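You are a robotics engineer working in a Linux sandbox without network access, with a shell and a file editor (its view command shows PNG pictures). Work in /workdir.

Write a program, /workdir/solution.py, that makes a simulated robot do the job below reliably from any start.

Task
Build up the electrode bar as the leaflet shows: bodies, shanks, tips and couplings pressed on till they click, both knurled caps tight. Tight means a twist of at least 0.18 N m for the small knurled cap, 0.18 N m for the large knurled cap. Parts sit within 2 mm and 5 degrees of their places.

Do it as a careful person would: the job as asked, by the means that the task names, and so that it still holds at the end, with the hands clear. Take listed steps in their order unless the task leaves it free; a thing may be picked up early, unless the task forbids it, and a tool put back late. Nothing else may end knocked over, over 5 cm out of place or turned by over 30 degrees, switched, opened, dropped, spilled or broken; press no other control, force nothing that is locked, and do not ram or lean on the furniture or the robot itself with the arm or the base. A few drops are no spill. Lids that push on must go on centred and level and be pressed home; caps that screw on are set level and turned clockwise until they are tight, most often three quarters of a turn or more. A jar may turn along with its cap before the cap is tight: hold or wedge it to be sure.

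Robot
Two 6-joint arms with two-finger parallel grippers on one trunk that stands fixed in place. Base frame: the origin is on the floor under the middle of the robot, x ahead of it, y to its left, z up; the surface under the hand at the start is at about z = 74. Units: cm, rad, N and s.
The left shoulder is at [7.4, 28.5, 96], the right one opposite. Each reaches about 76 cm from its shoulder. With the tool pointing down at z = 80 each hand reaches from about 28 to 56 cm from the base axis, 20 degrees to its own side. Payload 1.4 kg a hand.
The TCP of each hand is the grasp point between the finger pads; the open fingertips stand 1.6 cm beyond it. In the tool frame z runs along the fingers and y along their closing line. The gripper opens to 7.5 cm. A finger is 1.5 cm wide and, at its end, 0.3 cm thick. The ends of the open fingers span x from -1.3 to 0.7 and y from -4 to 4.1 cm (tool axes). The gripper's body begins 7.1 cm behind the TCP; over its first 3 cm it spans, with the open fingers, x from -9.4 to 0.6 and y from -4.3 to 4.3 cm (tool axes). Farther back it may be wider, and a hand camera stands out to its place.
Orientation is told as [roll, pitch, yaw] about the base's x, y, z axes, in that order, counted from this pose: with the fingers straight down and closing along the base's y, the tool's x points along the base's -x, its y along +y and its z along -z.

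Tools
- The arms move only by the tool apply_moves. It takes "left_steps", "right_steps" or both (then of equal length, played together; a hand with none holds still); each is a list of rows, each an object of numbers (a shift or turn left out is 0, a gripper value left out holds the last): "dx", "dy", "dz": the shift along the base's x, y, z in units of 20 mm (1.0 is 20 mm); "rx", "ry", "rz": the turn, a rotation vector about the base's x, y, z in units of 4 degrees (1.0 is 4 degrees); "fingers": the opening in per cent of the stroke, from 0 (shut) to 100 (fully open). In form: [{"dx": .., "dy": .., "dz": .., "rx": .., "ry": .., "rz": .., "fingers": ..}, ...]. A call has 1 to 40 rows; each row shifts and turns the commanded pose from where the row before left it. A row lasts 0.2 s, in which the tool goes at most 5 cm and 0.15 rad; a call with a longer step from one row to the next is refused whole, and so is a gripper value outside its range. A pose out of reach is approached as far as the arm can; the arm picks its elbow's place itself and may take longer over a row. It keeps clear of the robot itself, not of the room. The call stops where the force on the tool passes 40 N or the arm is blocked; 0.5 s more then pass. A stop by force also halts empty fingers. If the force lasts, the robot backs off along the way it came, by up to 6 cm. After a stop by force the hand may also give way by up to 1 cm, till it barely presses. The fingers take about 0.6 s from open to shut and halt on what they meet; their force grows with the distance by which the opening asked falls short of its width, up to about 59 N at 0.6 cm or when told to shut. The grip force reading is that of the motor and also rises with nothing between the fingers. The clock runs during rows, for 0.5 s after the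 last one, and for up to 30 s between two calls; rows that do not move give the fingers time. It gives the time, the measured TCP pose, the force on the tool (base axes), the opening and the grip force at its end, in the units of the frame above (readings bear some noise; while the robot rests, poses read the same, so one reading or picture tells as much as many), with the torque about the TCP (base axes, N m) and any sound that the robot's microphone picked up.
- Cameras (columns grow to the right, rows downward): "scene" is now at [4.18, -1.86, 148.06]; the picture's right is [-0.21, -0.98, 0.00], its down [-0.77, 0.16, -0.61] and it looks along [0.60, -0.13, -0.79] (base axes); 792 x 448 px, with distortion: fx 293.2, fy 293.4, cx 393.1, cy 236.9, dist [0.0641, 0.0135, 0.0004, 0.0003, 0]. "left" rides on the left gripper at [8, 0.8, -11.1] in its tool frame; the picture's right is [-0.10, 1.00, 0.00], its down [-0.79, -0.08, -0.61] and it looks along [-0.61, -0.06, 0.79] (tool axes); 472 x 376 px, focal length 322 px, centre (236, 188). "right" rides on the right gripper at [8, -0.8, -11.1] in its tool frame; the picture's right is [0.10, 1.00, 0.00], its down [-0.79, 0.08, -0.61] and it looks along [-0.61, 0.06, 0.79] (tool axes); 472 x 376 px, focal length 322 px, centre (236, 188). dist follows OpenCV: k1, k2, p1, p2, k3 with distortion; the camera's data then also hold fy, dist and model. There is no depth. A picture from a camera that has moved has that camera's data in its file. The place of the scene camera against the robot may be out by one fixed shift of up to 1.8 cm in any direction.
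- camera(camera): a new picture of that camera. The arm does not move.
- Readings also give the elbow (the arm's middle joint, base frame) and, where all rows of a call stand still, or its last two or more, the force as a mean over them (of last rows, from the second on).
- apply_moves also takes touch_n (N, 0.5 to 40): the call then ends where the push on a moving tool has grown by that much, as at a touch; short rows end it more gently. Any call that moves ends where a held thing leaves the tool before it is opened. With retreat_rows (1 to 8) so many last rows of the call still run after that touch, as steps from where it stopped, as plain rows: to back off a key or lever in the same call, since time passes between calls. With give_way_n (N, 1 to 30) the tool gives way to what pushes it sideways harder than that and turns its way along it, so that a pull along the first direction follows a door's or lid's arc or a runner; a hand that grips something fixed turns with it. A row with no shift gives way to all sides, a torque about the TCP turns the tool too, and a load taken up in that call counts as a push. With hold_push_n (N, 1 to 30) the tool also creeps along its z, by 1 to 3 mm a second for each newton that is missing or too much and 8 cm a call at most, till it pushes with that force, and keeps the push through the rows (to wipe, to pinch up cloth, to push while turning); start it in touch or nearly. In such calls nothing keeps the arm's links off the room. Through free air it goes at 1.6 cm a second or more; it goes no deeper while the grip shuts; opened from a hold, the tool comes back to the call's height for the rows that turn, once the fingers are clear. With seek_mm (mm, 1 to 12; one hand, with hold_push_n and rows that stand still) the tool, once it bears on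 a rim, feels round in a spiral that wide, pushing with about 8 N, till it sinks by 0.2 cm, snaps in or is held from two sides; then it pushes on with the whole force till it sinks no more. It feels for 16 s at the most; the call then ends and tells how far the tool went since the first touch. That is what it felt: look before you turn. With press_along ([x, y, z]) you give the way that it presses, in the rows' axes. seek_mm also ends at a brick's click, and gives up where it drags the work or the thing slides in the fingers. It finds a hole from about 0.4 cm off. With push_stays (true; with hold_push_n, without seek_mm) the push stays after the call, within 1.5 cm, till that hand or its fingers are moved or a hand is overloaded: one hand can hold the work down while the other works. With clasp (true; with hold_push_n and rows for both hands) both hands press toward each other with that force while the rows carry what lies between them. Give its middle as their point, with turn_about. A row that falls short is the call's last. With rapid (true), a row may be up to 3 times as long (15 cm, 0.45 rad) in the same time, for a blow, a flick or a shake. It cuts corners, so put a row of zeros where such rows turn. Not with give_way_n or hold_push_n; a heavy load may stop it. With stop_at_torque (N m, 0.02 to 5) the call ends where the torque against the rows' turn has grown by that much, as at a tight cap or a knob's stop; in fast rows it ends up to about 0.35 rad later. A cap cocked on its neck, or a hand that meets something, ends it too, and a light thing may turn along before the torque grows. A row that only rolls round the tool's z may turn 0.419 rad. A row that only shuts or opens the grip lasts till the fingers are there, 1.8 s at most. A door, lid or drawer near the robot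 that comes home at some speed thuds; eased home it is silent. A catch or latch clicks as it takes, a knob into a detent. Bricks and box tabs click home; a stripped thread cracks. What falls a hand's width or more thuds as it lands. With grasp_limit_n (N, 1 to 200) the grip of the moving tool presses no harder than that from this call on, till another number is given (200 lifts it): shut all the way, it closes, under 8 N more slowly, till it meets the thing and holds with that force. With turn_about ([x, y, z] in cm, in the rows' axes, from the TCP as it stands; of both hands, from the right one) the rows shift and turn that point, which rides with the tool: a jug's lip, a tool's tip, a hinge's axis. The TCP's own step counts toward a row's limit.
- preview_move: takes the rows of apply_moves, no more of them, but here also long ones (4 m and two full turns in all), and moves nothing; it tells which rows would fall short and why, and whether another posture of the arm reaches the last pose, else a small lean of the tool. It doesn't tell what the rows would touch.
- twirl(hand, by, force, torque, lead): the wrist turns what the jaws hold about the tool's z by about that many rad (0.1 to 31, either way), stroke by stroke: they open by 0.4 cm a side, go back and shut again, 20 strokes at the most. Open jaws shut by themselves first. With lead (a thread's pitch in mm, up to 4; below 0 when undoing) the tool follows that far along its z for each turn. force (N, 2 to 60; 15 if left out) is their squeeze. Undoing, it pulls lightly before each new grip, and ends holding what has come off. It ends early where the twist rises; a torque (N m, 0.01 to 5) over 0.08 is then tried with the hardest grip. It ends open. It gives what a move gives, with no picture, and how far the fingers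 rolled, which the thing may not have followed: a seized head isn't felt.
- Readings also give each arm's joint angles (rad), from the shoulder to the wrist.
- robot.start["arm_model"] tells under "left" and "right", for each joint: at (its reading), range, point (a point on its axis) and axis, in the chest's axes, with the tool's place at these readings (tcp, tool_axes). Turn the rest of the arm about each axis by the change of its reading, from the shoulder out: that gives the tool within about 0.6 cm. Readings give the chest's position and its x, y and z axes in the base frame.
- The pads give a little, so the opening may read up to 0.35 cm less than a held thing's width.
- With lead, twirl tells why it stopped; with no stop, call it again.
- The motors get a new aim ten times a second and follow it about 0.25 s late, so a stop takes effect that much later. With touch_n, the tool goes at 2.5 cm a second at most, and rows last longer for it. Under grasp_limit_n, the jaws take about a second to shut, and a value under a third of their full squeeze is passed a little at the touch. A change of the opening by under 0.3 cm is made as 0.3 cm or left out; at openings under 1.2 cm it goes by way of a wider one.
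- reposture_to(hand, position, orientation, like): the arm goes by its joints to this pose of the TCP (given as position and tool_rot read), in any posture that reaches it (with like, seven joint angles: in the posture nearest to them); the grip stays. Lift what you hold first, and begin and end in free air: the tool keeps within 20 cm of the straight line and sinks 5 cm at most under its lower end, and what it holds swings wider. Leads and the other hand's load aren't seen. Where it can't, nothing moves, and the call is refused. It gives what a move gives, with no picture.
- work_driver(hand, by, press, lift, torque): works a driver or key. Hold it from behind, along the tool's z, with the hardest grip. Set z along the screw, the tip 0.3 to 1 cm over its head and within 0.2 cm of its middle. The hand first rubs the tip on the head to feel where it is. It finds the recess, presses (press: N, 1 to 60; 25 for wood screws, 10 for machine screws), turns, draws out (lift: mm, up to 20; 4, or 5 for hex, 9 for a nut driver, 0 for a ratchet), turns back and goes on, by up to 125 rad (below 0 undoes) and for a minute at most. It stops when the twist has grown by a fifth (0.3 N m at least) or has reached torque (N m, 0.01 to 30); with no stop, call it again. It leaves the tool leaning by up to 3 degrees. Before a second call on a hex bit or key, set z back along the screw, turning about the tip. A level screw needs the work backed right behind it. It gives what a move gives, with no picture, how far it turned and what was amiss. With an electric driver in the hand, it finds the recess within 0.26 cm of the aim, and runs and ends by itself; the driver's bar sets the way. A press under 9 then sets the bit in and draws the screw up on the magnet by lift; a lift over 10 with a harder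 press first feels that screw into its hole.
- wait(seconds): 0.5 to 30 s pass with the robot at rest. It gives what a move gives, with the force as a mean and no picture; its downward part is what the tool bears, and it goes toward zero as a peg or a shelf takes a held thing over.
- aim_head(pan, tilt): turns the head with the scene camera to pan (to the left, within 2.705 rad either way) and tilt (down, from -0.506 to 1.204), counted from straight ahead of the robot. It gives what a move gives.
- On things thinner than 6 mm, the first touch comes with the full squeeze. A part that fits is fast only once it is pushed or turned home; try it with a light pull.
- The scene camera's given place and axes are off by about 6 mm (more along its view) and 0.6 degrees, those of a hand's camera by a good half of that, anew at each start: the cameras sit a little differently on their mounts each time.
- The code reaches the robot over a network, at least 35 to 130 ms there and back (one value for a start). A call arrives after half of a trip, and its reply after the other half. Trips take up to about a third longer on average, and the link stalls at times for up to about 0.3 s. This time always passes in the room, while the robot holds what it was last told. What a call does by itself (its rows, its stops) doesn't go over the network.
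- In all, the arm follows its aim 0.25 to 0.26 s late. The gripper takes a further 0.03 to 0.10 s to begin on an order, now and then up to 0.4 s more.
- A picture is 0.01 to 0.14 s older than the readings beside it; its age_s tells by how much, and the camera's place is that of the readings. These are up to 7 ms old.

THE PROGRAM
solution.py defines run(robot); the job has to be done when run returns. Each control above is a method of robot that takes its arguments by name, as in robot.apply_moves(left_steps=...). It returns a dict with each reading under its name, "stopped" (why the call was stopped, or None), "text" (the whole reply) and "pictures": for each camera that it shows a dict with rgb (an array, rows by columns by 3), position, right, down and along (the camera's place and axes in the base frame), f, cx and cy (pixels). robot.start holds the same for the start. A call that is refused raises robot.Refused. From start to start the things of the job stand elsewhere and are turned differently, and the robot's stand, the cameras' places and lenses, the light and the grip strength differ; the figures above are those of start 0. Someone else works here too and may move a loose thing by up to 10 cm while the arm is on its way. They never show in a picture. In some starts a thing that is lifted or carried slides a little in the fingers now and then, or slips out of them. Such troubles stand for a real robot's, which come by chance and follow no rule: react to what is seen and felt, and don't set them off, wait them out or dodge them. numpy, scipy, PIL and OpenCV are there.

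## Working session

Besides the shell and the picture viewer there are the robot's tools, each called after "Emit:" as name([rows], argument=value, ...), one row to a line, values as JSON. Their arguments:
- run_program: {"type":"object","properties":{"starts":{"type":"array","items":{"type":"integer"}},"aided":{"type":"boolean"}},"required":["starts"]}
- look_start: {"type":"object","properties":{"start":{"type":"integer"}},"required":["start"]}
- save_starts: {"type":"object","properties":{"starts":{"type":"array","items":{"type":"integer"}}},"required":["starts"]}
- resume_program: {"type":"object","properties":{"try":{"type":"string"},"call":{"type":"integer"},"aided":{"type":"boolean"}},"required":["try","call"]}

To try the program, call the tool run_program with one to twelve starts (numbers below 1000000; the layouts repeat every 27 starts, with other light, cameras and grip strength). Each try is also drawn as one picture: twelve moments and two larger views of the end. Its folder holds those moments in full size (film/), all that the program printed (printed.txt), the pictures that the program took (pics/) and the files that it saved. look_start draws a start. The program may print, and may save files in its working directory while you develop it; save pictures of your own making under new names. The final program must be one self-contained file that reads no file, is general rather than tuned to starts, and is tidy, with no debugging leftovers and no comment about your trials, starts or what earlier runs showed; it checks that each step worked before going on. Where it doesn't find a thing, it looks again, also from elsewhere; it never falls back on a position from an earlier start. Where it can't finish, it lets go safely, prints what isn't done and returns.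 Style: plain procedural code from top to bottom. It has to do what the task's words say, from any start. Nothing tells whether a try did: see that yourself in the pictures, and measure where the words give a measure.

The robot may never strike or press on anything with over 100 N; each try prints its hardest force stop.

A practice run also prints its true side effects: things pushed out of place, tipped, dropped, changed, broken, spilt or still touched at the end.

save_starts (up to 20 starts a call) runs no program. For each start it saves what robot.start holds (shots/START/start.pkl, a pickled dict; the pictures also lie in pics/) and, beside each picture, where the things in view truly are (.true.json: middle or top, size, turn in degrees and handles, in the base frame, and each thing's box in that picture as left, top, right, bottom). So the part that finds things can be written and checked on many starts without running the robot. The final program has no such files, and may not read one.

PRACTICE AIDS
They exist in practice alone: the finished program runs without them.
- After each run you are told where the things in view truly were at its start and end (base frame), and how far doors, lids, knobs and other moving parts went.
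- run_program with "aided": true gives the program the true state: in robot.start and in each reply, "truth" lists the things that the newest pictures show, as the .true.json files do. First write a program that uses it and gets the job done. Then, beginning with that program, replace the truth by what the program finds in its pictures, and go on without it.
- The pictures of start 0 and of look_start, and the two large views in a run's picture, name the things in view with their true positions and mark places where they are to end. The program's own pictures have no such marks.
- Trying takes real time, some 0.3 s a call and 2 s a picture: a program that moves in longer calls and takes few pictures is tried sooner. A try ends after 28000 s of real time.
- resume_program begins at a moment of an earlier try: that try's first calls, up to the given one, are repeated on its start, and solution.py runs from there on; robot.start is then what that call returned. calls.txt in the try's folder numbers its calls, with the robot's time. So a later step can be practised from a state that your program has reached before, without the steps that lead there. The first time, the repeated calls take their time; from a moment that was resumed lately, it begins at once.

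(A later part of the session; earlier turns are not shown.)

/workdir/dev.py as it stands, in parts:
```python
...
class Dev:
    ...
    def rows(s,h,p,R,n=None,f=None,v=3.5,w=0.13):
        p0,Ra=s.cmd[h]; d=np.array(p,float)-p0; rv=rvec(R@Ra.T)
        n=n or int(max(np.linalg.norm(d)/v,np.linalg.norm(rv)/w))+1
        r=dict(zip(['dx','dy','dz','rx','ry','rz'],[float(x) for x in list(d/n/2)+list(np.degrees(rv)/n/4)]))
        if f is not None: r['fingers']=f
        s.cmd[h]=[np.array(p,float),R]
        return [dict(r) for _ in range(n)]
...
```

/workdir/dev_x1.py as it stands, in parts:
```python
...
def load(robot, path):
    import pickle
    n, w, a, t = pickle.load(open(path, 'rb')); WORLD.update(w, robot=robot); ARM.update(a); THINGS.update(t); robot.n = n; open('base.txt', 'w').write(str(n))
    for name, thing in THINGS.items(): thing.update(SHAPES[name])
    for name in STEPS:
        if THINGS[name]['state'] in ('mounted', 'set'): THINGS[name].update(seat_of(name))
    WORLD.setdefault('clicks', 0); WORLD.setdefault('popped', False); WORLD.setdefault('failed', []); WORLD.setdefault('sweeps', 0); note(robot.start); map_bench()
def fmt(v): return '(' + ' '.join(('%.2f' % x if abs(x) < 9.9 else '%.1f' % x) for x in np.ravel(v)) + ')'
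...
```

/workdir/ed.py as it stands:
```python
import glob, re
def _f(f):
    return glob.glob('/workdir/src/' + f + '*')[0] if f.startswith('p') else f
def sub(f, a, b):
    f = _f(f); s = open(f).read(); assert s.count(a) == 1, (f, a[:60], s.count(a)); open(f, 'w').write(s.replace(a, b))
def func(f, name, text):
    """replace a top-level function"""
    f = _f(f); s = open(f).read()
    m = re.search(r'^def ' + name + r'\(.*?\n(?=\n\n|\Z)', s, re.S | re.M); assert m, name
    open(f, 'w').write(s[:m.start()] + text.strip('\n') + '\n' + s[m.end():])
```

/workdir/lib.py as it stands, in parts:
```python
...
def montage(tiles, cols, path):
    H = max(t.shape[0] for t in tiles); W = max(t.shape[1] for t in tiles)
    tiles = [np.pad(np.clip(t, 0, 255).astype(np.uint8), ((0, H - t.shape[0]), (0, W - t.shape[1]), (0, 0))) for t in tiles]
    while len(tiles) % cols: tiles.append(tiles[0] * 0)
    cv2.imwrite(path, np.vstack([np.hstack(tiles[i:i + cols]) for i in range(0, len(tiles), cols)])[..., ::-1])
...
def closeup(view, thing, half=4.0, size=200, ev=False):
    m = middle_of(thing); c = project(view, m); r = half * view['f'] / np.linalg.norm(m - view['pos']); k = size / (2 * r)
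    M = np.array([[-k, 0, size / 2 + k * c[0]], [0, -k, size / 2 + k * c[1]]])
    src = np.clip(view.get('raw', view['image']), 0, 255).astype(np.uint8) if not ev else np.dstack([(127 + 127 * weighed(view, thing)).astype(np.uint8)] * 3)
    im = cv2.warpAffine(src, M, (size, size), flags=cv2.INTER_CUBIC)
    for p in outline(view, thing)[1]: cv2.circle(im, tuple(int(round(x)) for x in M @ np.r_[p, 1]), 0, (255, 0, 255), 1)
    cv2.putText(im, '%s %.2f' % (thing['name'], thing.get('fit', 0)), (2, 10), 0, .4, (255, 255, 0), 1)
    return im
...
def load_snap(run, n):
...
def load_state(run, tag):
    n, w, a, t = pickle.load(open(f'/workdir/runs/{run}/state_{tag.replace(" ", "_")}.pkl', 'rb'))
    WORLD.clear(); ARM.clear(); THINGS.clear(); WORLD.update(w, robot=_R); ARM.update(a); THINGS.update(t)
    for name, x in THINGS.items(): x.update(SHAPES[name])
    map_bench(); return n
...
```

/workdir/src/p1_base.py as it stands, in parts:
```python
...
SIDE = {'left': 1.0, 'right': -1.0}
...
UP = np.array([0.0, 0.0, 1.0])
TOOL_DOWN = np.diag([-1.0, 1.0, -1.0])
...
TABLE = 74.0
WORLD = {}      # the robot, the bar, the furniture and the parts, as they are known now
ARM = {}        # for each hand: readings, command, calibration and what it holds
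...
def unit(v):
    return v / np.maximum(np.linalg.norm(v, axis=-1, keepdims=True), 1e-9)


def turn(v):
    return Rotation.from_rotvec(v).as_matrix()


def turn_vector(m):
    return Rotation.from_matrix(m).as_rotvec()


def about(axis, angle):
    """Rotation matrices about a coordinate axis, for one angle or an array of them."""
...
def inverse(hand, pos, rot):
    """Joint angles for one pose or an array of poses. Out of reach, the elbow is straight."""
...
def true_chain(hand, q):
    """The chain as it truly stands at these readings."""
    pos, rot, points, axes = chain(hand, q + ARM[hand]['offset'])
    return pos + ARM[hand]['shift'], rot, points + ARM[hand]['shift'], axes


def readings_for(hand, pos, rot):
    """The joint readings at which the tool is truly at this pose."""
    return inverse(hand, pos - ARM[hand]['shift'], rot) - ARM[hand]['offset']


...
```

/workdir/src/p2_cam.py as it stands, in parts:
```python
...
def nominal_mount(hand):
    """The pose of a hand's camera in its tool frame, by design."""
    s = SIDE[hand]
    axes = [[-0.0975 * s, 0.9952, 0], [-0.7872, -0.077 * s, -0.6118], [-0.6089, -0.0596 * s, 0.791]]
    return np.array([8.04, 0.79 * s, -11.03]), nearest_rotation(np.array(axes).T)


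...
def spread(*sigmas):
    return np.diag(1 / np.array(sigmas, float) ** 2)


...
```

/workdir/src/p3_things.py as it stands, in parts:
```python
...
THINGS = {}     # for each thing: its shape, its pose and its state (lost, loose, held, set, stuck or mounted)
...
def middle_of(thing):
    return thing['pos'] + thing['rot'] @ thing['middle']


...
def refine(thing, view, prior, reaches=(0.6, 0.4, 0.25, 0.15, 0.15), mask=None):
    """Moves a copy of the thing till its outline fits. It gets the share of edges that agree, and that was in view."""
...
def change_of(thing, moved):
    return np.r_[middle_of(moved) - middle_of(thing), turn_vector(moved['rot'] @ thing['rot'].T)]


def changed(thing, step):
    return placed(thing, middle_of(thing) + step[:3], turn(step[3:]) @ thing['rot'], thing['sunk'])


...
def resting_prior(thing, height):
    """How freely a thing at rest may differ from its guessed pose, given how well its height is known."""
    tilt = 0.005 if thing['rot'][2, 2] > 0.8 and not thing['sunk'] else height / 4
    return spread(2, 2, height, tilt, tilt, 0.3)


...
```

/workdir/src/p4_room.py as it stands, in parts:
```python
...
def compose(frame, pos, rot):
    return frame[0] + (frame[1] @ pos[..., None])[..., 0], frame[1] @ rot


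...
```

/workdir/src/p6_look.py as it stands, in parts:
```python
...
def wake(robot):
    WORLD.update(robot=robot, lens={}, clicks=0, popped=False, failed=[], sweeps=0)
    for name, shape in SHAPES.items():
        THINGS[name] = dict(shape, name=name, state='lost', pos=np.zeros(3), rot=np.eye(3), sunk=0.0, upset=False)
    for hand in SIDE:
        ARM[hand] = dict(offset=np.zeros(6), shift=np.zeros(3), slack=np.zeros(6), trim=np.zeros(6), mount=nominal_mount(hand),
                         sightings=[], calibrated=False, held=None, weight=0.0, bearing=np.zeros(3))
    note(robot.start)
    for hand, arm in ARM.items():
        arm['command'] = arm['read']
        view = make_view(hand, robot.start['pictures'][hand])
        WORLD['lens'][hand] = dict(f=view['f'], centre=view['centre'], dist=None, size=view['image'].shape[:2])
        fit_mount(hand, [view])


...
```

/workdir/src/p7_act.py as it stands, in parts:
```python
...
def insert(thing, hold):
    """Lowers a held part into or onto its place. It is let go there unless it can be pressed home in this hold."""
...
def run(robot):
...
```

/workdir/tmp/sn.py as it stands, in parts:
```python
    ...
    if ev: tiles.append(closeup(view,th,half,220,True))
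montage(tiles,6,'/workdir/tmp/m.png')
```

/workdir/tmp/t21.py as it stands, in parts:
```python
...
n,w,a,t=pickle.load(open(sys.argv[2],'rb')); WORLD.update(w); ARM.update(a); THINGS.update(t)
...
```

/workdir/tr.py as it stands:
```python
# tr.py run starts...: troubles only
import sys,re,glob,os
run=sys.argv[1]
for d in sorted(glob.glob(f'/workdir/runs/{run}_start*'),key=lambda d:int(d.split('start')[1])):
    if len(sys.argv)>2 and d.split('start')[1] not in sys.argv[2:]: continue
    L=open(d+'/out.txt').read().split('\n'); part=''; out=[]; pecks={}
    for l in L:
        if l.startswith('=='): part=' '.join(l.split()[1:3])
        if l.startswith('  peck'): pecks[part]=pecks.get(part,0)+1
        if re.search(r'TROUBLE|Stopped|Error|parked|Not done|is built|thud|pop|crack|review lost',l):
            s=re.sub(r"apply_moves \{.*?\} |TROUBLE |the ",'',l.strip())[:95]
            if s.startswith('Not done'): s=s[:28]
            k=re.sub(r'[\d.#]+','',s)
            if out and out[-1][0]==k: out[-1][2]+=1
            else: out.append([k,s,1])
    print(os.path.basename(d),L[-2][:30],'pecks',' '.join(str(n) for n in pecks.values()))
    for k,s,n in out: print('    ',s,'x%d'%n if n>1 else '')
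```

```bash
cd /workdir; cat lib.py dev_x1.py tmp/caldata.py; cat dig.py | head -30
```

```text
# offline helpers: load the sources and replay logs
import glob, pickle, json, os, sys
import numpy as np, cv2
np.set_printoptions(precision=2, suppress=True, linewidth=200)
for _f in sorted(glob.glob('/workdir/src/p*.py')):
    exec(compile(open(_f).read(), _f, 'exec'))
def records(run):
    out = []
    with open(f'/workdir/runs/{run}/log.pkl', 'rb') as f:
        while True:
            try: out.append(pickle.load(f))
            except EOFError: return out
def reset(start):
    ARM.clear(); WORLD.clear(); WORLD['clicks'] = 0; WORLD['popped'] = False
    for hand in SIDE:
        ARM[hand] = dict(offset=np.zeros(6), shift=np.zeros(3), slack=np.zeros(6), mount=nominal_mount(hand), sightings=[], calibrated=False, held=None)
    note(start)
    for hand in SIDE: ARM[hand]['command'] = ARM[hand]['read']
def layout(n):
    things = {}
    for f in glob.glob(f'/workdir/shots/{n}/pics/*.true.json'):
        for t in json.load(open(f))['things']: things[(t['name'], tuple(t['centre']))] = t
    return list(things.values())
def montage(tiles, cols, path):
    H = max(t.shape[0] for t in tiles); W = max(t.shape[1] for t in tiles)
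    tiles = [np.pad(np.clip(t, 0, 255).astype(np.uint8), ((0, H - t.shape[0]), (0, W - t.shape[1]), (0, 0))) for t in tiles]
    while len(tiles) % cols: tiles.append(tiles[0] * 0)
    cv2.imwrite(path, np.vstack([np.hstack(tiles[i:i + cols]) for i in range(0, len(tiles), cols)])[..., ::-1])
def replay_survey(run, hands=('right', 'left')):
    R = records(run); reset(R[0][2]); views = []
    for hand in SIDE: fit_mount(hand, [make_view(hand, R[0][2]['pictures'][hand])])
    for i, (name, k, r) in enumerate(R[1:], 1):
        note(r)
        if name != 'camera': continue
        v = make_view(k['camera'], r['pictures'][k['camera']]); v['n'] = i; v['raw'] = r['pictures'][k['camera']]['rgb']; views.append(v)
        if v['name'] == 'scene': find_bar(v); continue
        if v['name'] not in hands: continue
        own = [u for u in views if u['name'] == v['name']]
        if len(own) <= 4:
            sight_bar(v, arm_mask(v, 6)); calibrate()
            if len(own) == 4: fit_mount(v['name'], own); ARM[v['name']]['calibrated'] = True; calibrate()
    for v in views: place_view(v)
    return views
def part_axis(t):
    a, b = np.radians(t['yaw']), np.radians(t['tilt'])
    return np.array([-np.cos(a) * np.sin(b), -np.sin(a) * np.sin(b), np.cos(b)])
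def fresh_things():
    THINGS.clear()
    for name, shape in SHAPES.items(): THINGS[name] = dict(shape, name=name, state='lost', pos=np.zeros(3), rot=np.eye(3), sunk=0.0)
def short_name(n):
    w = n.split()
    return 'tip' if w[-1] == 'tip' else w[0] + ' ' + w[-1]
def drawn(view, things=None, k=1):
    im = cv2.resize(np.clip(view.get('raw', view['image']), 0, 255).astype(np.uint8), None, fx=k, fy=k, interpolation=cv2.INTER_CUBIC)
    for t in things if things is not None else THINGS.values():
        if t['state'] == 'lost' or not in_picture(view, middle_of(t), 5): continue
        px = (outline(view, t)[1] + .5) * k - .5
        for p in px: cv2.circle(im, (int(round(p[0])), int(round(p[1]))), 0, (255, 0, 255), 1)
    return im if view['name'] == 'scene' else np.ascontiguousarray(im[::-1, ::-1])
def compare(truth):
    for t in THINGS.values():
        c = [u for u in truth if short_name(u['name']) == short_name(t['name'])]
        if t['state'] == 'lost': print(f"{t['name']:14s} LOST", [u['centre'] for u in c]); continue
        m = middle_of(t); u = min(c, key=lambda u: np.linalg.norm(u['centre'] - m)) if c else None
        print(f"{t['name']:14s} {m} fit {t['fit']:.2f} seen {t['seen']:.2f} axis {t['rot'][:,2]}", '' if u is None else f"err {m - u['centre']} dir {t['rot'][:,2] @ part_axis(u):.2f}")
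def replay006(n, skip=1):
    L = pickle.load(open(f'/workdir/runs/006_start{n}/log.pkl', 'rb')); S = pickle.load(open(f'/workdir/shots/{n}/start.pkl', 'rb'))
    reset(S); views = []
    WORLD['bar'] = (np.array([46.8, -12, 74.]), about(2, -0.03))
    for d in L:
        note(d['r'])
        v = make_view(d['cam'], d['pic']); v['raw'] = d['pic']['rgb']; views.append(v)
    views = [v for v in views if v['name'] != 'scene']
    for h in SIDE: fit_mount(h, [v for v in views if v['name'] == h][::3])
    for v in views[::skip]:
        place_view(v); c = sight_bar(v, arm_mask(v, 6)); v['cam'] = c; calibrate()
        if len(ARM[v['name']]['sightings']) >= 4: ARM[v['name']]['calibrated'] = True
    for v in views: place_view(v)
    return views
def true_thing(t):
    name = short_name(t['name']); name = 'first tip' if name == 'tip' else name
    if 'holder' in name: return None
    ax = part_axis(t) * (-1 if name == 'long shank' else 1)
    return placed(dict(SHAPES[name], name=name, state='loose'), np.array(t['centre']), axis_frame(ax), 2.2 if 'tube' in name else 0.0)
def closeup(view, thing, half=4.0, size=200, ev=False):
    m = middle_of(thing); c = project(view, m); r = half * view['f'] / np.linalg.norm(m - view['pos']); k = size / (2 * r)
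    M = np.array([[-k, 0, size / 2 + k * c[0]], [0, -k, size / 2 + k * c[1]]])
    src = np.clip(view.get('raw', view['image']), 0, 255).astype(np.uint8) if not ev else np.dstack([(127 + 127 * weighed(view, thing)).astype(np.uint8)] * 3)
    im = cv2.warpAffine(src, M, (size, size), flags=cv2.INTER_CUBIC)
    for p in outline(view, thing)[1]: cv2.circle(im, tuple(int(round(x)) for x in M @ np.r_[p, 1]), 0, (255, 0, 255), 1)
    cv2.putText(im, '%s %.2f' % (thing['name'], thing.get('fit', 0)), (2, 10), 0, .4, (255, 255, 0), 1)
    return im
exec(open('/workdir/dev_x1.py').read())
class _R: truth = None; n = 0; t = 0
def load_snap(run, n):
    view, w, a, t, thing, truth = pickle.load(open(f'/workdir/runs/{run}/snap/{n:04d}.pkl', 'rb'))
    WORLD.clear(); ARM.clear(); THINGS.clear(); WORLD.update(w, robot=_R); ARM.update(a); THINGS.update(t); _R.truth = truth; _R.n = n
    for name, x in THINGS.items(): x.update(SHAPES[name])
    thing.update(SHAPES[thing['name']])
    R = _cache.setdefault(run, None) or records(run); _cache[run] = R
    base = int(open(f'/workdir/runs/{run}/base.txt').read()) if os.path.exists(f'/workdir/runs/{run}/base.txt') else 0
    i = n - base
    while R[i][0] != 'camera': i -= 1
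    view['raw'] = R[i][2]['pictures'][view['name']]['rgb']; view['image'] = cv2.GaussianBlur(view['raw'].astype(np.float32), (0, 0), 0.6)
    return view, thing
_cache = {}
def with_bar(view, camera, k=2, things=()):
    im = cv2.resize(view['raw'], None, fx=k, fy=k, interpolation=cv2.INTER_CUBIC)
    for p in (project(camera, BAR_EDGES[0]) + .5) * k - .5: cv2.circle(im, (int(round(p[0])), int(round(p[1]))), 1, (0, 255, 255), -1)
    for t in things:
        for p in (outline(view, t)[1] + .5) * k - .5: cv2.circle(im, (int(round(p[0])), int(round(p[1]))), 0, (255, 0, 255), 1)
    return np.ascontiguousarray(im[::-1, ::-1])
def survey_views(run):
    R = records(run)
    n, w, a, t = pickle.load(open(f'/workdir/runs/{run}/state_survey.pkl', 'rb'))
    reset(R[0][2]); WORLD.update(w, robot=_R); THINGS.clear(); THINGS.update(t); WORLD['clicks'] = 0
    for h in a: ARM[h].update({k: a[h][k] for k in ('offset', 'shift', 'mount')})
    for name, x in THINGS.items(): x.update(SHAPES[name]); x.setdefault('upset', False)
    views = []
    for i, (name, k, r) in enumerate(R[1:n + 1], 1):
        note(r)
        if name != 'camera' or k['camera'] == 'scene': continue
        v = make_view(k['camera'], r['pictures'][k['camera']]); v['raw'] = r['pictures'][k['camera']]['rgb']; v['n'] = i; views.append(v)
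    truth = {}
    for name, k, r in R[:n + 1]:
        for t in r.get('truth') or []: truth[(t['name'], tuple(np.round(np.array(t['centre']) / 2)))] = t
    return views, list(truth.values())
class Replay:
    """feeds recorded replies back"""
    def __init__(s, run): s.R = records(run); s.start = s.R[0][2]; s.n = 0; s.truth = None; s.t = 0
    def __getattr__(s, name):
        def g(**k):
            s.n += 1; assert s.R[s.n][0] == name, (s.n, name, s.R[s.n][0]); return s.R[s.n][2]
        return g
def all_truth(run, upto=None):
    truth = {}
    for name, k, r in records(run)[:upto]:
        for t in r.get('truth') or []: truth.setdefault((t['name'], tuple(np.round(np.array(t['centre']) / 3)) if 'tip' in t['name'] else 0), t)
    return list(truth.values())
def load_state(run, tag):
    n, w, a, t = pickle.load(open(f'/workdir/runs/{run}/state_{tag.replace(" ", "_")}.pkl', 'rb'))
    WORLD.clear(); ARM.clear(); THINGS.clear(); WORLD.update(w, robot=_R); ARM.update(a); THINGS.update(t)
    for name, x in THINGS.items(): x.update(SHAPES[name])
    map_bench(); return n
def plan_view(thing, half=12, k=2, size=300):
    H = WORLD['heights'][..., 0]; m = middle_of(thing); i, j = heights_at(m)
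    im = cv2.applyColorMap((np.clip((H - TABLE) / 8, 0, 1) * 255 * (H > 0)).astype(np.uint8), cv2.COLORMAP_VIRIDIS)[..., ::-1].copy()
    for piece in pieces_of(thing): cv2.polylines(im, [cv2.convexHull(np.stack(heights_at(piece)[::-1], -1).astype(np.int32))], True, (255, 0, 0))
    r = int(half / MAP_CELL); im = np.pad(im, ((r, r), (r, r), (0, 0)))[i:i + 2 * r, j:j + 2 * r][::-1, ::-1]
    return cv2.resize(np.ascontiguousarray(im), (size, size), interpolation=cv2.INTER_NEAREST)


def save(tag):
    import pickle
    pickle.dump((WORLD['robot'].n, {k: v for k, v in WORLD.items() if k not in ('robot', 'heights')}, ARM, THINGS), open(f"state_{tag.replace(' ', '_')}.pkl", 'wb')); open('saved.txt', 'a').write(f"{tag} {WORLD['robot'].n}\n")
def load(robot, path):
    import pickle
    n, w, a, t = pickle.load(open(path, 'rb')); WORLD.update(w, robot=robot); ARM.update(a); THINGS.update(t); robot.n = n; open('base.txt', 'w').write(str(n))
    for name, thing in THINGS.items(): thing.update(SHAPES[name])
    for name in STEPS:
        if THINGS[name]['state'] in ('mounted', 'set'): THINGS[name].update(seat_of(name))
    WORLD.setdefault('clicks', 0); WORLD.setdefault('popped', False); WORLD.setdefault('failed', []); WORLD.setdefault('sweeps', 0); note(robot.start); map_bench()
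def fmt(v): return '(' + ' '.join(('%.2f' % x if abs(x) < 9.9 else '%.1f' % x) for x in np.ravel(v)) + ')'
def show(hand, tag, target=None):
    p, r = pose(hand); a = ARM[hand]
    print(f"  #{WORLD['robot'].n}", tag, fmt(p) if target is None else 'err ' + fmt(p - target[0]) + ' %.1fdeg' % np.degrees(np.linalg.norm(turn_vector(r @ target[1].T))), 'gap', a['gap'])
def true_of(name):
    w = name.split()
    return [t for t in WORLD['robot'].truth or [] if t['name'].split()[-1] == w[-1] and (w[-1] == 'tip' or t['name'].split()[0] == w[0])]
def off_truth(thing):
    c = true_of(thing['name']); m = middle_of(thing)
    if not c: return ''
    u = min(c, key=lambda u: np.linalg.norm(u['centre'] - m))
    return 'T[%s t%.0f/%d]' % (' '.join('%.2f' % x for x in m - u['centre']), np.degrees(angle_between(thing['rot'][:, 2], UP)), u['tilt'])
def snap(view, thing, half=4.0, size=240):
    import os
    os.makedirs('snap', exist_ok=True)
    m = middle_of(thing); c = project(view, m); r = max(half, .7 * thing['extent']) * view['f'] / np.linalg.norm(m - view['pos']); k = size / (2 * r)
    M = np.array([[-k, 0, size / 2 + k * c[0]], [0, -k, size / 2 + k * c[1]]])
    im = cv2.warpAffine(np.clip(view['image'], 0, 255).astype(np.uint8), M, (size, size), flags=cv2.INTER_CUBIC)
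    for p in outline(view, thing)[1]: cv2.circle(im, tuple(int(round(x)) for x in M @ np.r_[p, 1]), 0, (255, 0, 255), 1)
    cv2.imwrite('snap/%04d.png' % WORLD['robot'].n, im[..., ::-1])
    import pickle
    pickle.dump(({k: v for k, v in view.items() if k not in ('image', 'colours')}, {k: v for k, v in WORLD.items() if k not in ('robot', 'heights')}, ARM, THINGS, thing, WORLD['robot'].truth), open('snap/%04d.pkl' % WORLD['robot'].n, 'wb'))
    return '#%d' % WORLD['robot'].n
def described(leg):
    def d(h): return '%s s%.0f l%.1f c%.1f yaw%.0f' % (h['hand'][0], np.degrees(h['grasp']['slant']), h['grasp']['level'], h['cost'], np.degrees(np.arctan2(-h['tool'][1][1, 0], -h['tool'][1][0, 0])))
    return '%.1f %s -> %s %s' % (leg['cost'], d(leg['pick']), d(leg['drop']), '' if leg['place'] is None else fmt(middle_of(leg['place'])))
def report():
    for h, a in ARM.items(): print(h, len(a['sightings']), fmt(np.degrees(a['offset'])), fmt(a['shift']), fmt(a['mount'][0]))
    print('bar', fmt(WORLD['bar'][0]), fmt(np.degrees(turn_vector(WORLD['bar'][1]))), 'lost', lost_things())
def x_do(names):
    for name in names:
        print('==', name, 't', WORLD['robot'].t)
        mount(THINGS[name])
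        save(name)
def force_command(hand, q, F, point, M=np.zeros(3)):
    pos, rot, points, axes = true_chain(hand, q)
    tau = np.cross(axes, point - points) @ np.asarray(F, float) / 100 + axes @ M
    return forward(hand, q + tau / JOINT_STIFFNESS)
def load_at(robot, run, n):
    import pickle
    view, w, a, t, thing, truth = pickle.load(open(f'/workdir/runs/{run}/snap/{n:04d}.pkl', 'rb'))
    WORLD.update(w, robot=robot); ARM.update(a); THINGS.update(t); robot.n = n; open('base.txt', 'w').write(str(n))
    for name, x in THINGS.items(): x.update(SHAPES[name])
    WORLD.setdefault('failed', []); WORLD.setdefault('sweeps', 0)
    note(robot.start); map_bench()
def final():
    if 'bar' not in WORLD: return
    view = photograph('scene'); save('end')
    print('== end t', WORLD['robot'].t, 'clicks', WORLD['clicks'])
    for name in STEPS: print('  end', name, off_truth(seat_of(name)))
import sys,re,glob; sys.path.insert(0,'/workdir')
from lib import *
from scipy.optimize import least_squares
D={}
for d in sorted(glob.glob('/workdir/runs/033_start*')):
    run=os.path.basename(d); seen=set(); rows={'left':[],'right':[]}
    for l in open(d+'/out.txt'):
        m=re.match(r'  held (\S+) .* T\[(\S+) (\S+) (\S+) .*#(\d+)',l)
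        if not m or float(m.group(1))<0.7: continue
        view, w, a, t, thing, truth = pickle.load(open(f'{d}/snap/{int(m.group(5)):04d}.pkl', 'rb'))
        h=view['name']; ARM.update(a); p,r=pose(h); key=(h,tuple(np.round(p/3)),tuple(np.round(r[:,1]*2)))
        if key in seen: continue
        seen.add(key); tool=view['tools'][h]; mid=middle_of(thing); T=np.array([float(m.group(i)) for i in (2,3,4)])
        rows[h].append((view['hands'][h][0],(mid-tool[0])@tool[1],mid-T))
    D[run]=rows
    for h in rows:
        if len(rows[h])<9: continue
        def res(x,flex):
            out=[]
            for q,g,c in rows[h]:
                qq=q+x[:6]
                if flex:
                    _,_,pts,_=chain(h,q); rr=np.hypot(pts[:,0]-6,pts[:,1]-30*SIDE[h])
                    qq=qq+np.array([0,x[9]*(rr[2]+rr[4]-40)/50,x[10]*(rr[4]-rr[2]-20)/25,0,0,0])
                p,r=forward(h,qq); out.append(p+x[6:9]+r@g-c)
            return np.r_[np.ravel(out),x[:6]/[.01,.01,.014,.05,.05,.05]*.05,x[6:9]/1.5*.05,x[9:]/.02*.05]
        s=''
        for flex in (0,1):
            f=least_squares(res,np.zeros(11),args=(flex,)); e=f.fun[:3*len(rows[h])].reshape(-1,3)
            s+=' rms %s'%fmt(e.std(0))+(fmt(np.degrees(f.x[9:])) if flex else fmt(np.degrees(f.x[:6]))+fmt(f.x[6:9]))
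        print(run[9:],h[0],len(rows[h]),s)
        if run.endswith('15'): print('   cal',fmt(np.degrees(ARM[h]['offset'])),fmt(ARM[h]['shift']))
pickle.dump(D,open('tmp/caldata.pkl','wb'))
# compact digest of dev output: dig.py run [regex of sections] [-v]
import sys, re
run = sys.argv[1]; want = sys.argv[2] if len(sys.argv) > 2 else '.'; verbose = '-v' in sys.argv
lines = open(f'/workdir/runs/{run}/out.txt').read().split('\n')
on = True; pecks = []; out = []
def flush():
    global pecks
    if pecks:
        for e in dict.fromkeys(p[0] for p in pecks):
            ps = [p for p in pecks if p[0] == e]
            out.append(f'  pecks@{e} n={len(ps)} last {ps[-1][1]} h ' + ' '.join(p[2] for p in ps))
    pecks = []
for l in lines:
    if l.startswith('=='): flush(); on = re.search(want, l) is not None
    if not on and not re.search('Trace|Error|GAVE', l): continue
    m = re.match(r'  peck (\S+) (\(.*?\)) from .* to \(\S+ \S+ (\S+)\)', l)
    if m: pecks.append(m.groups()); continue
    if l.startswith('  held') and pecks and '-vv' not in sys.argv: continue
    if 'heard' not in l: flush()
    if not verbose and re.match(r'  (held|take \d|seat|#\d+ (shut|down)|lever|press \d|stroke|plan \S+ . sinf)|    twist', l): continue
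    out.append(re.sub(r"apply_moves \{.*?\} ", '', l)[:170])
flush(); print('\n'.join(out))
```

```bash
cd /workdir; cp -r src tmp/src_v5; cat > tmp/e1.py <<'EOF'
import sys; sys.path.insert(0,'/workdir')
from ed import *
sub('p1', """    return pos + ARM[hand]['shift'], rot, points + ARM[hand]['shift'], axes""",
"""    shift, tilt = ARM[hand]['base']
    return shift + tilt @ pos, tilt @ rot, shift + points @ tilt.T, axes @ tilt.T""")
sub('p1', """    return inverse(hand, pos - ARM[hand]['shift'], rot) - ARM[hand]['offset']""",
"""    shift, tilt = ARM[hand]['base']
    return inverse(hand, (pos - shift) @ tilt, tilt.T @ rot) - ARM[hand]['offset']""")
func('p2', 'calibrate', '''def arm_slopes(hand, q, point):
    """How a point of the tool shifts and turns with the arm's joint offsets and the tilt and shift of its base."""
    pos, rot, pivots, axes = true_chain(hand, q)
    pivots, axes = np.vstack([pivots, [ARM[hand]['base'][0]] * 2]), np.vstack([axes, np.eye(3)[:2]])
    return np.vstack([np.hstack([np.cross(axes, pos + rot @ point - pivots), axes]), np.eye(6)[:3]]).T


def calibrate():
    """Fits the bar's pose and each arm's joint offsets, base and camera mount to all sightings of the bar."""
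    unknown = np.eye(38)
    for _ in range(3):
        bar_pos, bar_rot = WORLD['bar']
        leeway = spread(1e-3, 1e-3, 1e-3, 1e-4) if 'floor' in WORLD else spread(3, 3, 0.05, 0.1)
        terms = [(unknown[:4], leeway, np.array([0, 0, (TABLE - bar_pos[2]) * ('floor' not in WORLD), 0]))]
        for i, (hand, arm) in enumerate(ARM.items()):
            model, mount = np.split(unknown[4 + 17 * i:21 + 17 * i], [11])
            nominal, (seen, information) = nominal_mount(hand), arm['mount seen']
            terms.append((mount, information, seen - np.r_[arm['mount'][0] - nominal[0], turn_vector(arm['mount'][1] @ nominal[1].T)]))
            angles = np.r_[arm['offset'], turn_vector(arm['base'][1])[:2]]
            terms.append((ANGLE_MIX @ model[:8], spread(*ANGLE_LEEWAY), ANGLE_MEAN - ANGLE_MIX @ angles))
            home = np.array([35, 25 * SIDE[hand], 90.0])
            q = inverse(hand, home, TOOL_DOWN)
            terms.append((arm_slopes(hand, q, np.zeros(3))[:3] @ model, spread(*HOME_LEEWAY), home - true_chain(hand, q)[0]))
            for q, camera_pos, camera_rot, covariance in arm['sightings']:
                tool = true_chain(hand, q)[:2]
                eye, measured = compose(tool, *arm['mount']), compose(WORLD['bar'], camera_pos, camera_rot)
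                error = np.r_[measured[0] - eye[0], turn_vector(measured[1] @ eye[1].T)]
                slopes = arm_slopes(hand, q, arm['mount'][0]) @ model + np.kron(np.eye(2), tool[1]) @ mount
                slopes[:3] -= unknown[:3]
                slopes[:, 3] = -np.r_[np.cross(UP, measured[0] - bar_pos), UP]
                both = np.kron(np.eye(2), bar_rot)
                weight = np.linalg.inv(both @ covariance @ both.T + np.diag([0.06 ** 2] * 3 + [0.0025 ** 2] * 3))
                terms.append((slopes, weight / (1 + error @ weight @ error / 20 * (len(arm['sightings']) > 3)), error))
        step = np.linalg.solve(sum(slopes.T @ weight @ slopes for slopes, weight, _ in terms),
                               sum(slopes.T @ weight @ error for slopes, weight, error in terms))
        WORLD['bar'] = (bar_pos + step[:3], about(2, step[3]) @ bar_rot)
        for arm, change in zip(ARM.values(), step[4:].reshape(2, 17)):
            arm['offset'] = arm['offset'] + change[:6]
            arm['base'] = (arm['base'][0] + change[8:11], turn(np.r_[change[6:8], 0]) @ arm['base'][1])
            arm['mount'] = (arm['mount'][0] + change[11:14], turn(change[14:]) @ arm['mount'][1])
''')
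sub('p2', '''def arm_slopes(''', '''# What an arm's six joint offsets and the two tilts of its base are like. Its second joint makes up for a tilt ahead.
ANGLE_MIX = np.eye(8) + np.outer(np.eye(8)[1], np.eye(8)[7])
ANGLE_MEAN = np.radians([0, 0.25, 0, 0, 0, 0, 0, -0.7])
ANGLE_LEEWAY = np.radians([0.5, 0.3, 0.4, 2.5, 2.5, 3.2, 0.3, 0.4])
HOME_LEEWAY = (0.15, 0.25, 0.15)


def arm_slopes(''')
sub('p6', "ARM[hand] = dict(offset=np.zeros(6), shift=np.zeros(3), slack=np.zeros(6), trim=np.zeros(6), mount=nominal_mount(hand),\n                         sightings=[], calibrated=False, held=None, weight=0.0, bearing=np.zeros(3))",
 "ARM[hand] = dict(offset=np.zeros(6), base=(np.zeros(3), np.eye(3)), mount=nominal_mount(hand), sightings=[], calibrated=False,\n                         slack=np.zeros(6), trim=np.zeros(6), held=None, weight=0.0, bearing=np.zeros(3))")
EOF
python3 tmp/e1.py
python3 - <<'EOF'
import re
s=open('/workdir/lib.py').read()
s=s.replace("shift=np.zeros(3), slack","base=(np.zeros(3), np.eye(3)), slack").replace("('offset', 'shift', 'mount')","('offset', 'base', 'mount')")
s=s.replace("ARM.update(a);","ARM.update(upgraded(a));").replace("    for h in a: ARM[h].update({k: a[h][k]","    upgraded(a)\n    for h in a: ARM[h].update({k: a[h][k]")
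open('/workdir/lib.py','w').write(s)
s=open('/workdir/dev_x1.py').read()
s=s.replace("ARM.update(a);","ARM.update(upgraded(a));").replace("fmt(a['shift'])","fmt(np.degrees(turn_vector(a['base'][1])[:2]))")
s+='''def upgraded(a):
    for arm in a.values():
        if 'base' not in arm: arm['base'] = (arm['shift'], np.eye(3))
    return a
'''
open('/workdir/dev_x1.py','w').write(s)
EOF
cat > tmp/calev.py <<'EOF'
# evaluates the calibration from the first k sightings against truth data
import sys; sys.path.insert(0,'/workdir')
import lib
from lib import *
D=pickle.load(open('tmp/caldata.pkl','rb'))
def ev(run,rows,k,old=False):
    load_state(run,'survey'); w=dict(WORLD)
    n,w2,a2,t=pickle.load(open(f'runs/{run}/state_end.pkl','rb'))
    if not old:
        WORLD.pop('floor')
        for h in ARM: ARM[h]['sightings']=a2[h]['sightings'][:4]
        calibrate(); calibrate(); WORLD['floor']=1
        if k:
            for h in ARM: ARM[h]['sightings']=a2[h]['sightings']
            calibrate()
    elif k: ARM.update(upgraded(a2))
    bar=np.r_[np.round(WORLD['bar'][0][:2]),74]; E=[]
    for h in rows:
        for q,g,c in rows[h]:
            p,r=true_chain(h,q)[:2]; E.append(WORLD['bar'][1].T@(p+r@g-WORLD['bar'][0])-(c-bar))
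    return np.array(E)
for label,k,old in (('old4',0,True),('new4',0,False),('oldall',1,True),('newall',1,False)):
    Es={run:ev(run,rows,k,old) for run,rows in D.items() if not run.endswith('17')}
    E=np.vstack(list(Es.values()))
    print(label,'mean',fmt(E.mean(0)),'rms',fmt(np.sqrt((E**2).mean(0))),'p95',fmt(np.percentile(np.abs(E),95,axis=0)),'max',fmt(np.abs(E).max(0)), 'zmax', fmt([np.abs(e[:,2]).max() for e in Es.values()]))
EOF
python3 tmp/calev.py
```

```text
old4 mean (-0.06 0.02 0.14) rms (0.19 0.15 0.22) p95 (0.36 0.29 0.43) max (1.24 0.67 0.71) zmax (0.53 0.42 0.71 0.56 0.40 0.43 0.46 0.67 0.47 0.42 0.41)
new4 mean (-0.04 0.02 0.15) rms (0.17 0.14 0.20) p95 (0.32 0.27 0.40) max (1.27 0.63 0.61) zmax (0.51 0.29 0.61 0.46 0.16 0.52 0.46 0.54 0.47 0.40 0.28)
oldall mean (-0.06 0.01 0.09) rms (0.18 0.14 0.18) p95 (0.33 0.31 0.38) max (1.20 0.59 0.66) zmax (0.51 0.37 0.66 0.44 0.37 0.32 0.43 0.60 0.41 0.38 0.32)
newall mean (-0.02 0.01 0.11) rms (0.15 0.13 0.16) p95 (0.25 0.25 0.30) max (1.31 0.57 0.57) zmax (0.48 0.24 0.51 0.32 0.23 0.32 0.39 0.57 0.35 0.35 0.22)
```

```bash
cd /workdir; python3 tr.py 033 | cut -c1-260; python3 dig.py 033_start15 'large cap' | head -30
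```

```text
033_start0 real 1425 cpu 66 pecks 8 3 1 1 2 1 2 2 3 2 2 2 2 4 2 2
     review lost short shank T[-2.50 6.66 -0.03 t90/90] #788 
     stopped in row 8 (right hand): held thing left tool; commanded pose is now measured one 803 
     The electrode bar is built. 
033_start2 real 998 cpu 52 pecks 4 2 3 1 1 1 2 2 2 2
     there is no way to bring long shank to its place 690 x9
     Stopped: there is no way to bring long shank to its place 
     !! #708 t=1108.4 ['heard: thud'] 
     Not done: long shank, short  
033_start4 real 2085 cpu 75 pecks 3 1 4 2 1 7 2 2 2 32 2 4 3 2
     fingers didn't close on small body 131 
     !! #132 t=228.8 ['heard: thud'] 
     short tube doesn't go in 979 
     review lost blue coupling T[-54.88 -56.31 73.98 t90/90] #1001 
     !! #1178 t=1982.8 ['heard: pop', 'stopped in row 6 (left hand): arm was blocked; commanded pose 
     first tip didn't click 1182 
     blue coupling is nowhere to be seen 1307 x9
     Stopped: blue coupling is nowhere to be seen 
     Not done: blue coupling, red 
033_start6 real 1361 cpu 68 pecks 3 4 1 7 2 1 2 2 2 2 3 3 2 2 2 2
     !! #845 t=1329.3 ['heard: pop'] 
     The electrode bar is built. 
033_start7 real 1256 cpu 51 pecks 4 1 2 1 4 1 2 2 2 4 5
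     small body didn't click 132 
     large body isn't between fingers 186 
     review lost large body T[-6.22 0.63 -0.03 t90/90] #190 
     stopped in row 17 (left hand): arm was blocked; commanded pose is now measured one 954 
     stopped in row 6 (left hand): force on tool passed its limit at 40 N (readings are from after s 
     short shank isn't between fingers 958 
     there is no way to bring short shank to its place 966 x6
     Stopped: there is no way to bring short shank to its place 
     Not done: short shank, first 
033_start9 real 1254 cpu 52 pecks 5 1 1 10 1 4 2 2 2 2 3
     stopped in row 5 (left hand): held thing left tool; commanded pose is now measured one 823 
     stopped in row 3 (right hand): held thing left tool; commanded pose is now measured one 838 
     stopped in row 1 (left hand): held thing left tool; commanded pose is now measured one 857 x2
     fingers didn't close on short shank 875 x2
     stopped in row 1 (left hand): held thing left tool; commanded pose is now measured one 958 
     short shank isn't between fingers 962 
     fingers didn't close on short shank 984 
     Stopped: fingers didn't close on short shank 
     Not done: short shank, first 
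033_start12 real 1443 cpu 57 pecks 1 1 1 4 2 5 2 2 2 3 2 2 2 2 2 3
     !! #715 t=1132.4 ['heard: pop', 'stopped in row 8 (left hand): arm was blocked; commanded pose  
     stopped in row 3 (right hand): force on tool passed its limit at 40 N (readings are from after  
     short shank didn't click 800 
     !! #876 t=1391.4 ['heard: pop', 'stopped in row 7 (left hand): force on tool passed its limit a 
     The electrode bar is built. 
033_start13 real 1475 cpu 60 pecks 4 2 1 1 2 1 2 2 18 4 2 6 7 2 3 2
     small body isn't between fingers 101 
     stopped in row 3 (left hand): force on tool passed its limit at 40 N (readings are from after s 
     The electrode bar is built. 
033_start14 real 1638 cpu 89 pecks 1 3 1 2 5 1 2 2 2 4 3 3 2 2 2 2
     review lost small pin T[10.02 63.10 -2.34 t79/0] #293 
     review lost small pin T[-5.66 63.24 -2.34 t101/0] #342 
     fingers didn't close on small pin 361 
     review lost small pin T[14.39 44.48 -2.32 t79/0] #376 x2
     review lost small pin T[-0.25 39.67 -2.33 t101/0] #382 
     review lost small pin T[9.63 -47.99 -2.34 t79/0] #403 
     review lost small pin T[2.90 64.12 -2.34 t101/0] #431 
     review lost small pin T[29.77 -20.24 -2.34 t101/0] #462 
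     !! #1168 t=1911.8 ['heard: pop', 'stopped in row 5 (left hand): arm was blocked (hand on someth 
     blue coupling didn't click 1172 
     The electrode bar is built. 
033_start15 real 967 cpu 52 pecks 5 4 9 4 3 8 2
     fingers didn't close on large body 165 
     large cap isn't between fingers 713 x9
     Stopped: large cap isn't between fingers 
     Not done: large cap, long tu 
033_start16 real 1237 cpu 61 pecks 1 4 2 1 1 1 2 2 2 2 2 3 2 2 3 2
     small body isn't between fingers 68 
     The electrode bar is built. 
033_start17 real 1913 cpu 57 pecks 2 79 59
     large body doesn't go in 369 x2
     small bush doesn't go in 1078 
     small bush isn't down in its place 1338 
     small bush is nowhere to be seen 1399 x7
     Stopped: small bush is nowhere to be seen 
     Not done: small bush, large  
left 4 (-0.33 0.75 -0.09 -3.70 1.20 1.66) (-1.83 -0.13 0.69) (7.66 0.68 -10.9)
right 4 (-0.47 0.59 -0.27 -2.49 -4.01 1.04) (-0.75 -1.19 0.08) (7.85 -1.01 -11.1)
bar (53.1 -0.76 74.0) (0.00 0.00 1.18) lost []
== large cap t 988.2
  examine (69.9 -28.6 75.4) fit 0.49 seen 1.00 lead 1.00 T[-0.19 -0.07 -0.03 t0/0] #662
  examine (70.0 -28.4 75.3) fit 0.46 seen 1.00 lead 1.00 T[-0.11 0.06 -0.05 t0/0] #703
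  examine (69.6 -28.4 75.4) fit 0.58 seen 0.81 lead 1.00 T[-0.52 0.12 -0.00 t0/0] #709
  plan 1.1 r s40 l2.0 c0.6 yaw6 -> r s40 l2.0 c0.5 yaw61 
  take failed 0.4084507042253521 #713
  TROUBLE the large cap isn't between the fingers 713
  examine (69.6 -28.4 75.4) fit 0.42 seen 1.00 lead 1.00 T[-0.52 0.12 -0.00 t0/0] #716
  resync (-0.08 2.13 -3.26 2.19 -0.36 0.49)
  examine (70.0 -28.6 75.4) fit 0.46 seen 1.00 lead 1.00 T[-0.07 -0.12 -0.00 t0/0] #724
  resync (0.02 1.27 -3.13 2.25 0.15 -0.31)
  examine (70.5 -28.1 75.4) fit 0.83 seen 1.00 lead 1.00 T[0.39 0.37 0.00 t0/0] #732
  plan 2.5 r s55 l2.2 c1.5 yaw-29 -> r s55 l2.2 c1.0 yaw1 
  take failed 0.0851063829787234 #735
  TROUBLE the large cap isn't between the fingers 735
  examine (70.0 -28.7 75.4) fit 0.56 seen 0.65 lead 1.00 T[-0.05 -0.16 -0.00 t0/0] #738
  plan 2.9 r s48 l2.2 c2.1 yaw36 -> r s48 l2.2 c0.8 yaw1 
  take failed 0.4696969696969697 #741
  TROUBLE the large cap isn't between the fingers 741
  examine (70.1 -28.7 75.4) fit 0.55 seen 1.00 lead 1.00 T[-0.02 -0.18 -0.00 t0/0] #744
  plan 5.3 r s48 l2.2 c4.5 yaw-32 -> r s48 l2.2 c0.8 yaw1 
  take failed 0.3484848484848485 #747
  TROUBLE the large cap isn't between the fingers 747
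  examine (70.1 -28.6 75.4) fit 0.54 seen 1.00 lead 1.00 T[-0.01 -0.08 -0.00 t0/0] #750
  plan 5.7 r s55 l2.2 c4.8 yaw47 -> r s55 l2.2 c1.0 yaw1 
  take failed 0.3150684931506849 #753
  TROUBLE the large cap isn't between the fingers 753
```

```bash
cd /workdir; cat > tmp/tk.py <<'EOF'
import sys,re; sys.path.insert(0,'/workdir')
from lib import *
run='033_start15'; tiles=[]
for n in (713,735,741,747,753):
    view,found=load_snap(run,n); thing=THINGS[found['name']]
    s=''
    for h in (0.2,0.4):
        f=refine(thing,view,resting_prior(thing,h)); s+=' | %.2f %s'%(f['fit'],fmt(change_of(thing,f)[:3]))
    tiles.append(closeup(view,f))
    tiles.append(closeup(view,f,ev=True))
    for dz in (-0.6,0.6):
        ray=unit(middle_of(thing)-view['pos']); g=changed(thing,np.r_[ray*dz/ray[2],0,0,0]); f=refine(g,view,resting_prior(g,0.2)); s+=' | %.2f %s'%(f['fit'],fmt(change_of(thing,f)[:3]))
    tiles.append(closeup(view,f))
    print(n,s)
montage(tiles,6,'tmp/m.png')
EOF
python3 tmp/tk.py
```

```text
713  | 0.41 (1.12 0.20 -0.00) | 0.65 (-0.62 0.06 -0.19) | 0.91 (0.97 0.18 -0.69) | 0.38 (1.07 0.17 0.57)
735  | 0.09 (0.34 -0.35 0.00) | 0.10 (0.17 -0.29 0.06) | 0.08 (3.04 -1.40 -0.60) | 0.05 (-2.84 1.62 0.61)
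741  | 0.47 (0.37 0.45 -0.06) | 0.46 (0.42 0.48 -0.07) | 0.85 (0.23 0.36 -0.74) | 0.42 (0.19 0.33 0.55)
747  | 0.35 (0.67 0.28 0.00) | 0.35 (0.67 0.28 0.00) | 0.54 (0.55 0.33 -0.69) | 0.19 (-1.67 1.19 0.60)
753  | 0.32 (-0.21 -0.18 -0.03) | 0.43 (-0.47 -0.43 -0.15) | 0.35 (2.02 1.97 -0.59) | 0.40 (-2.65 -2.57 0.56)
```

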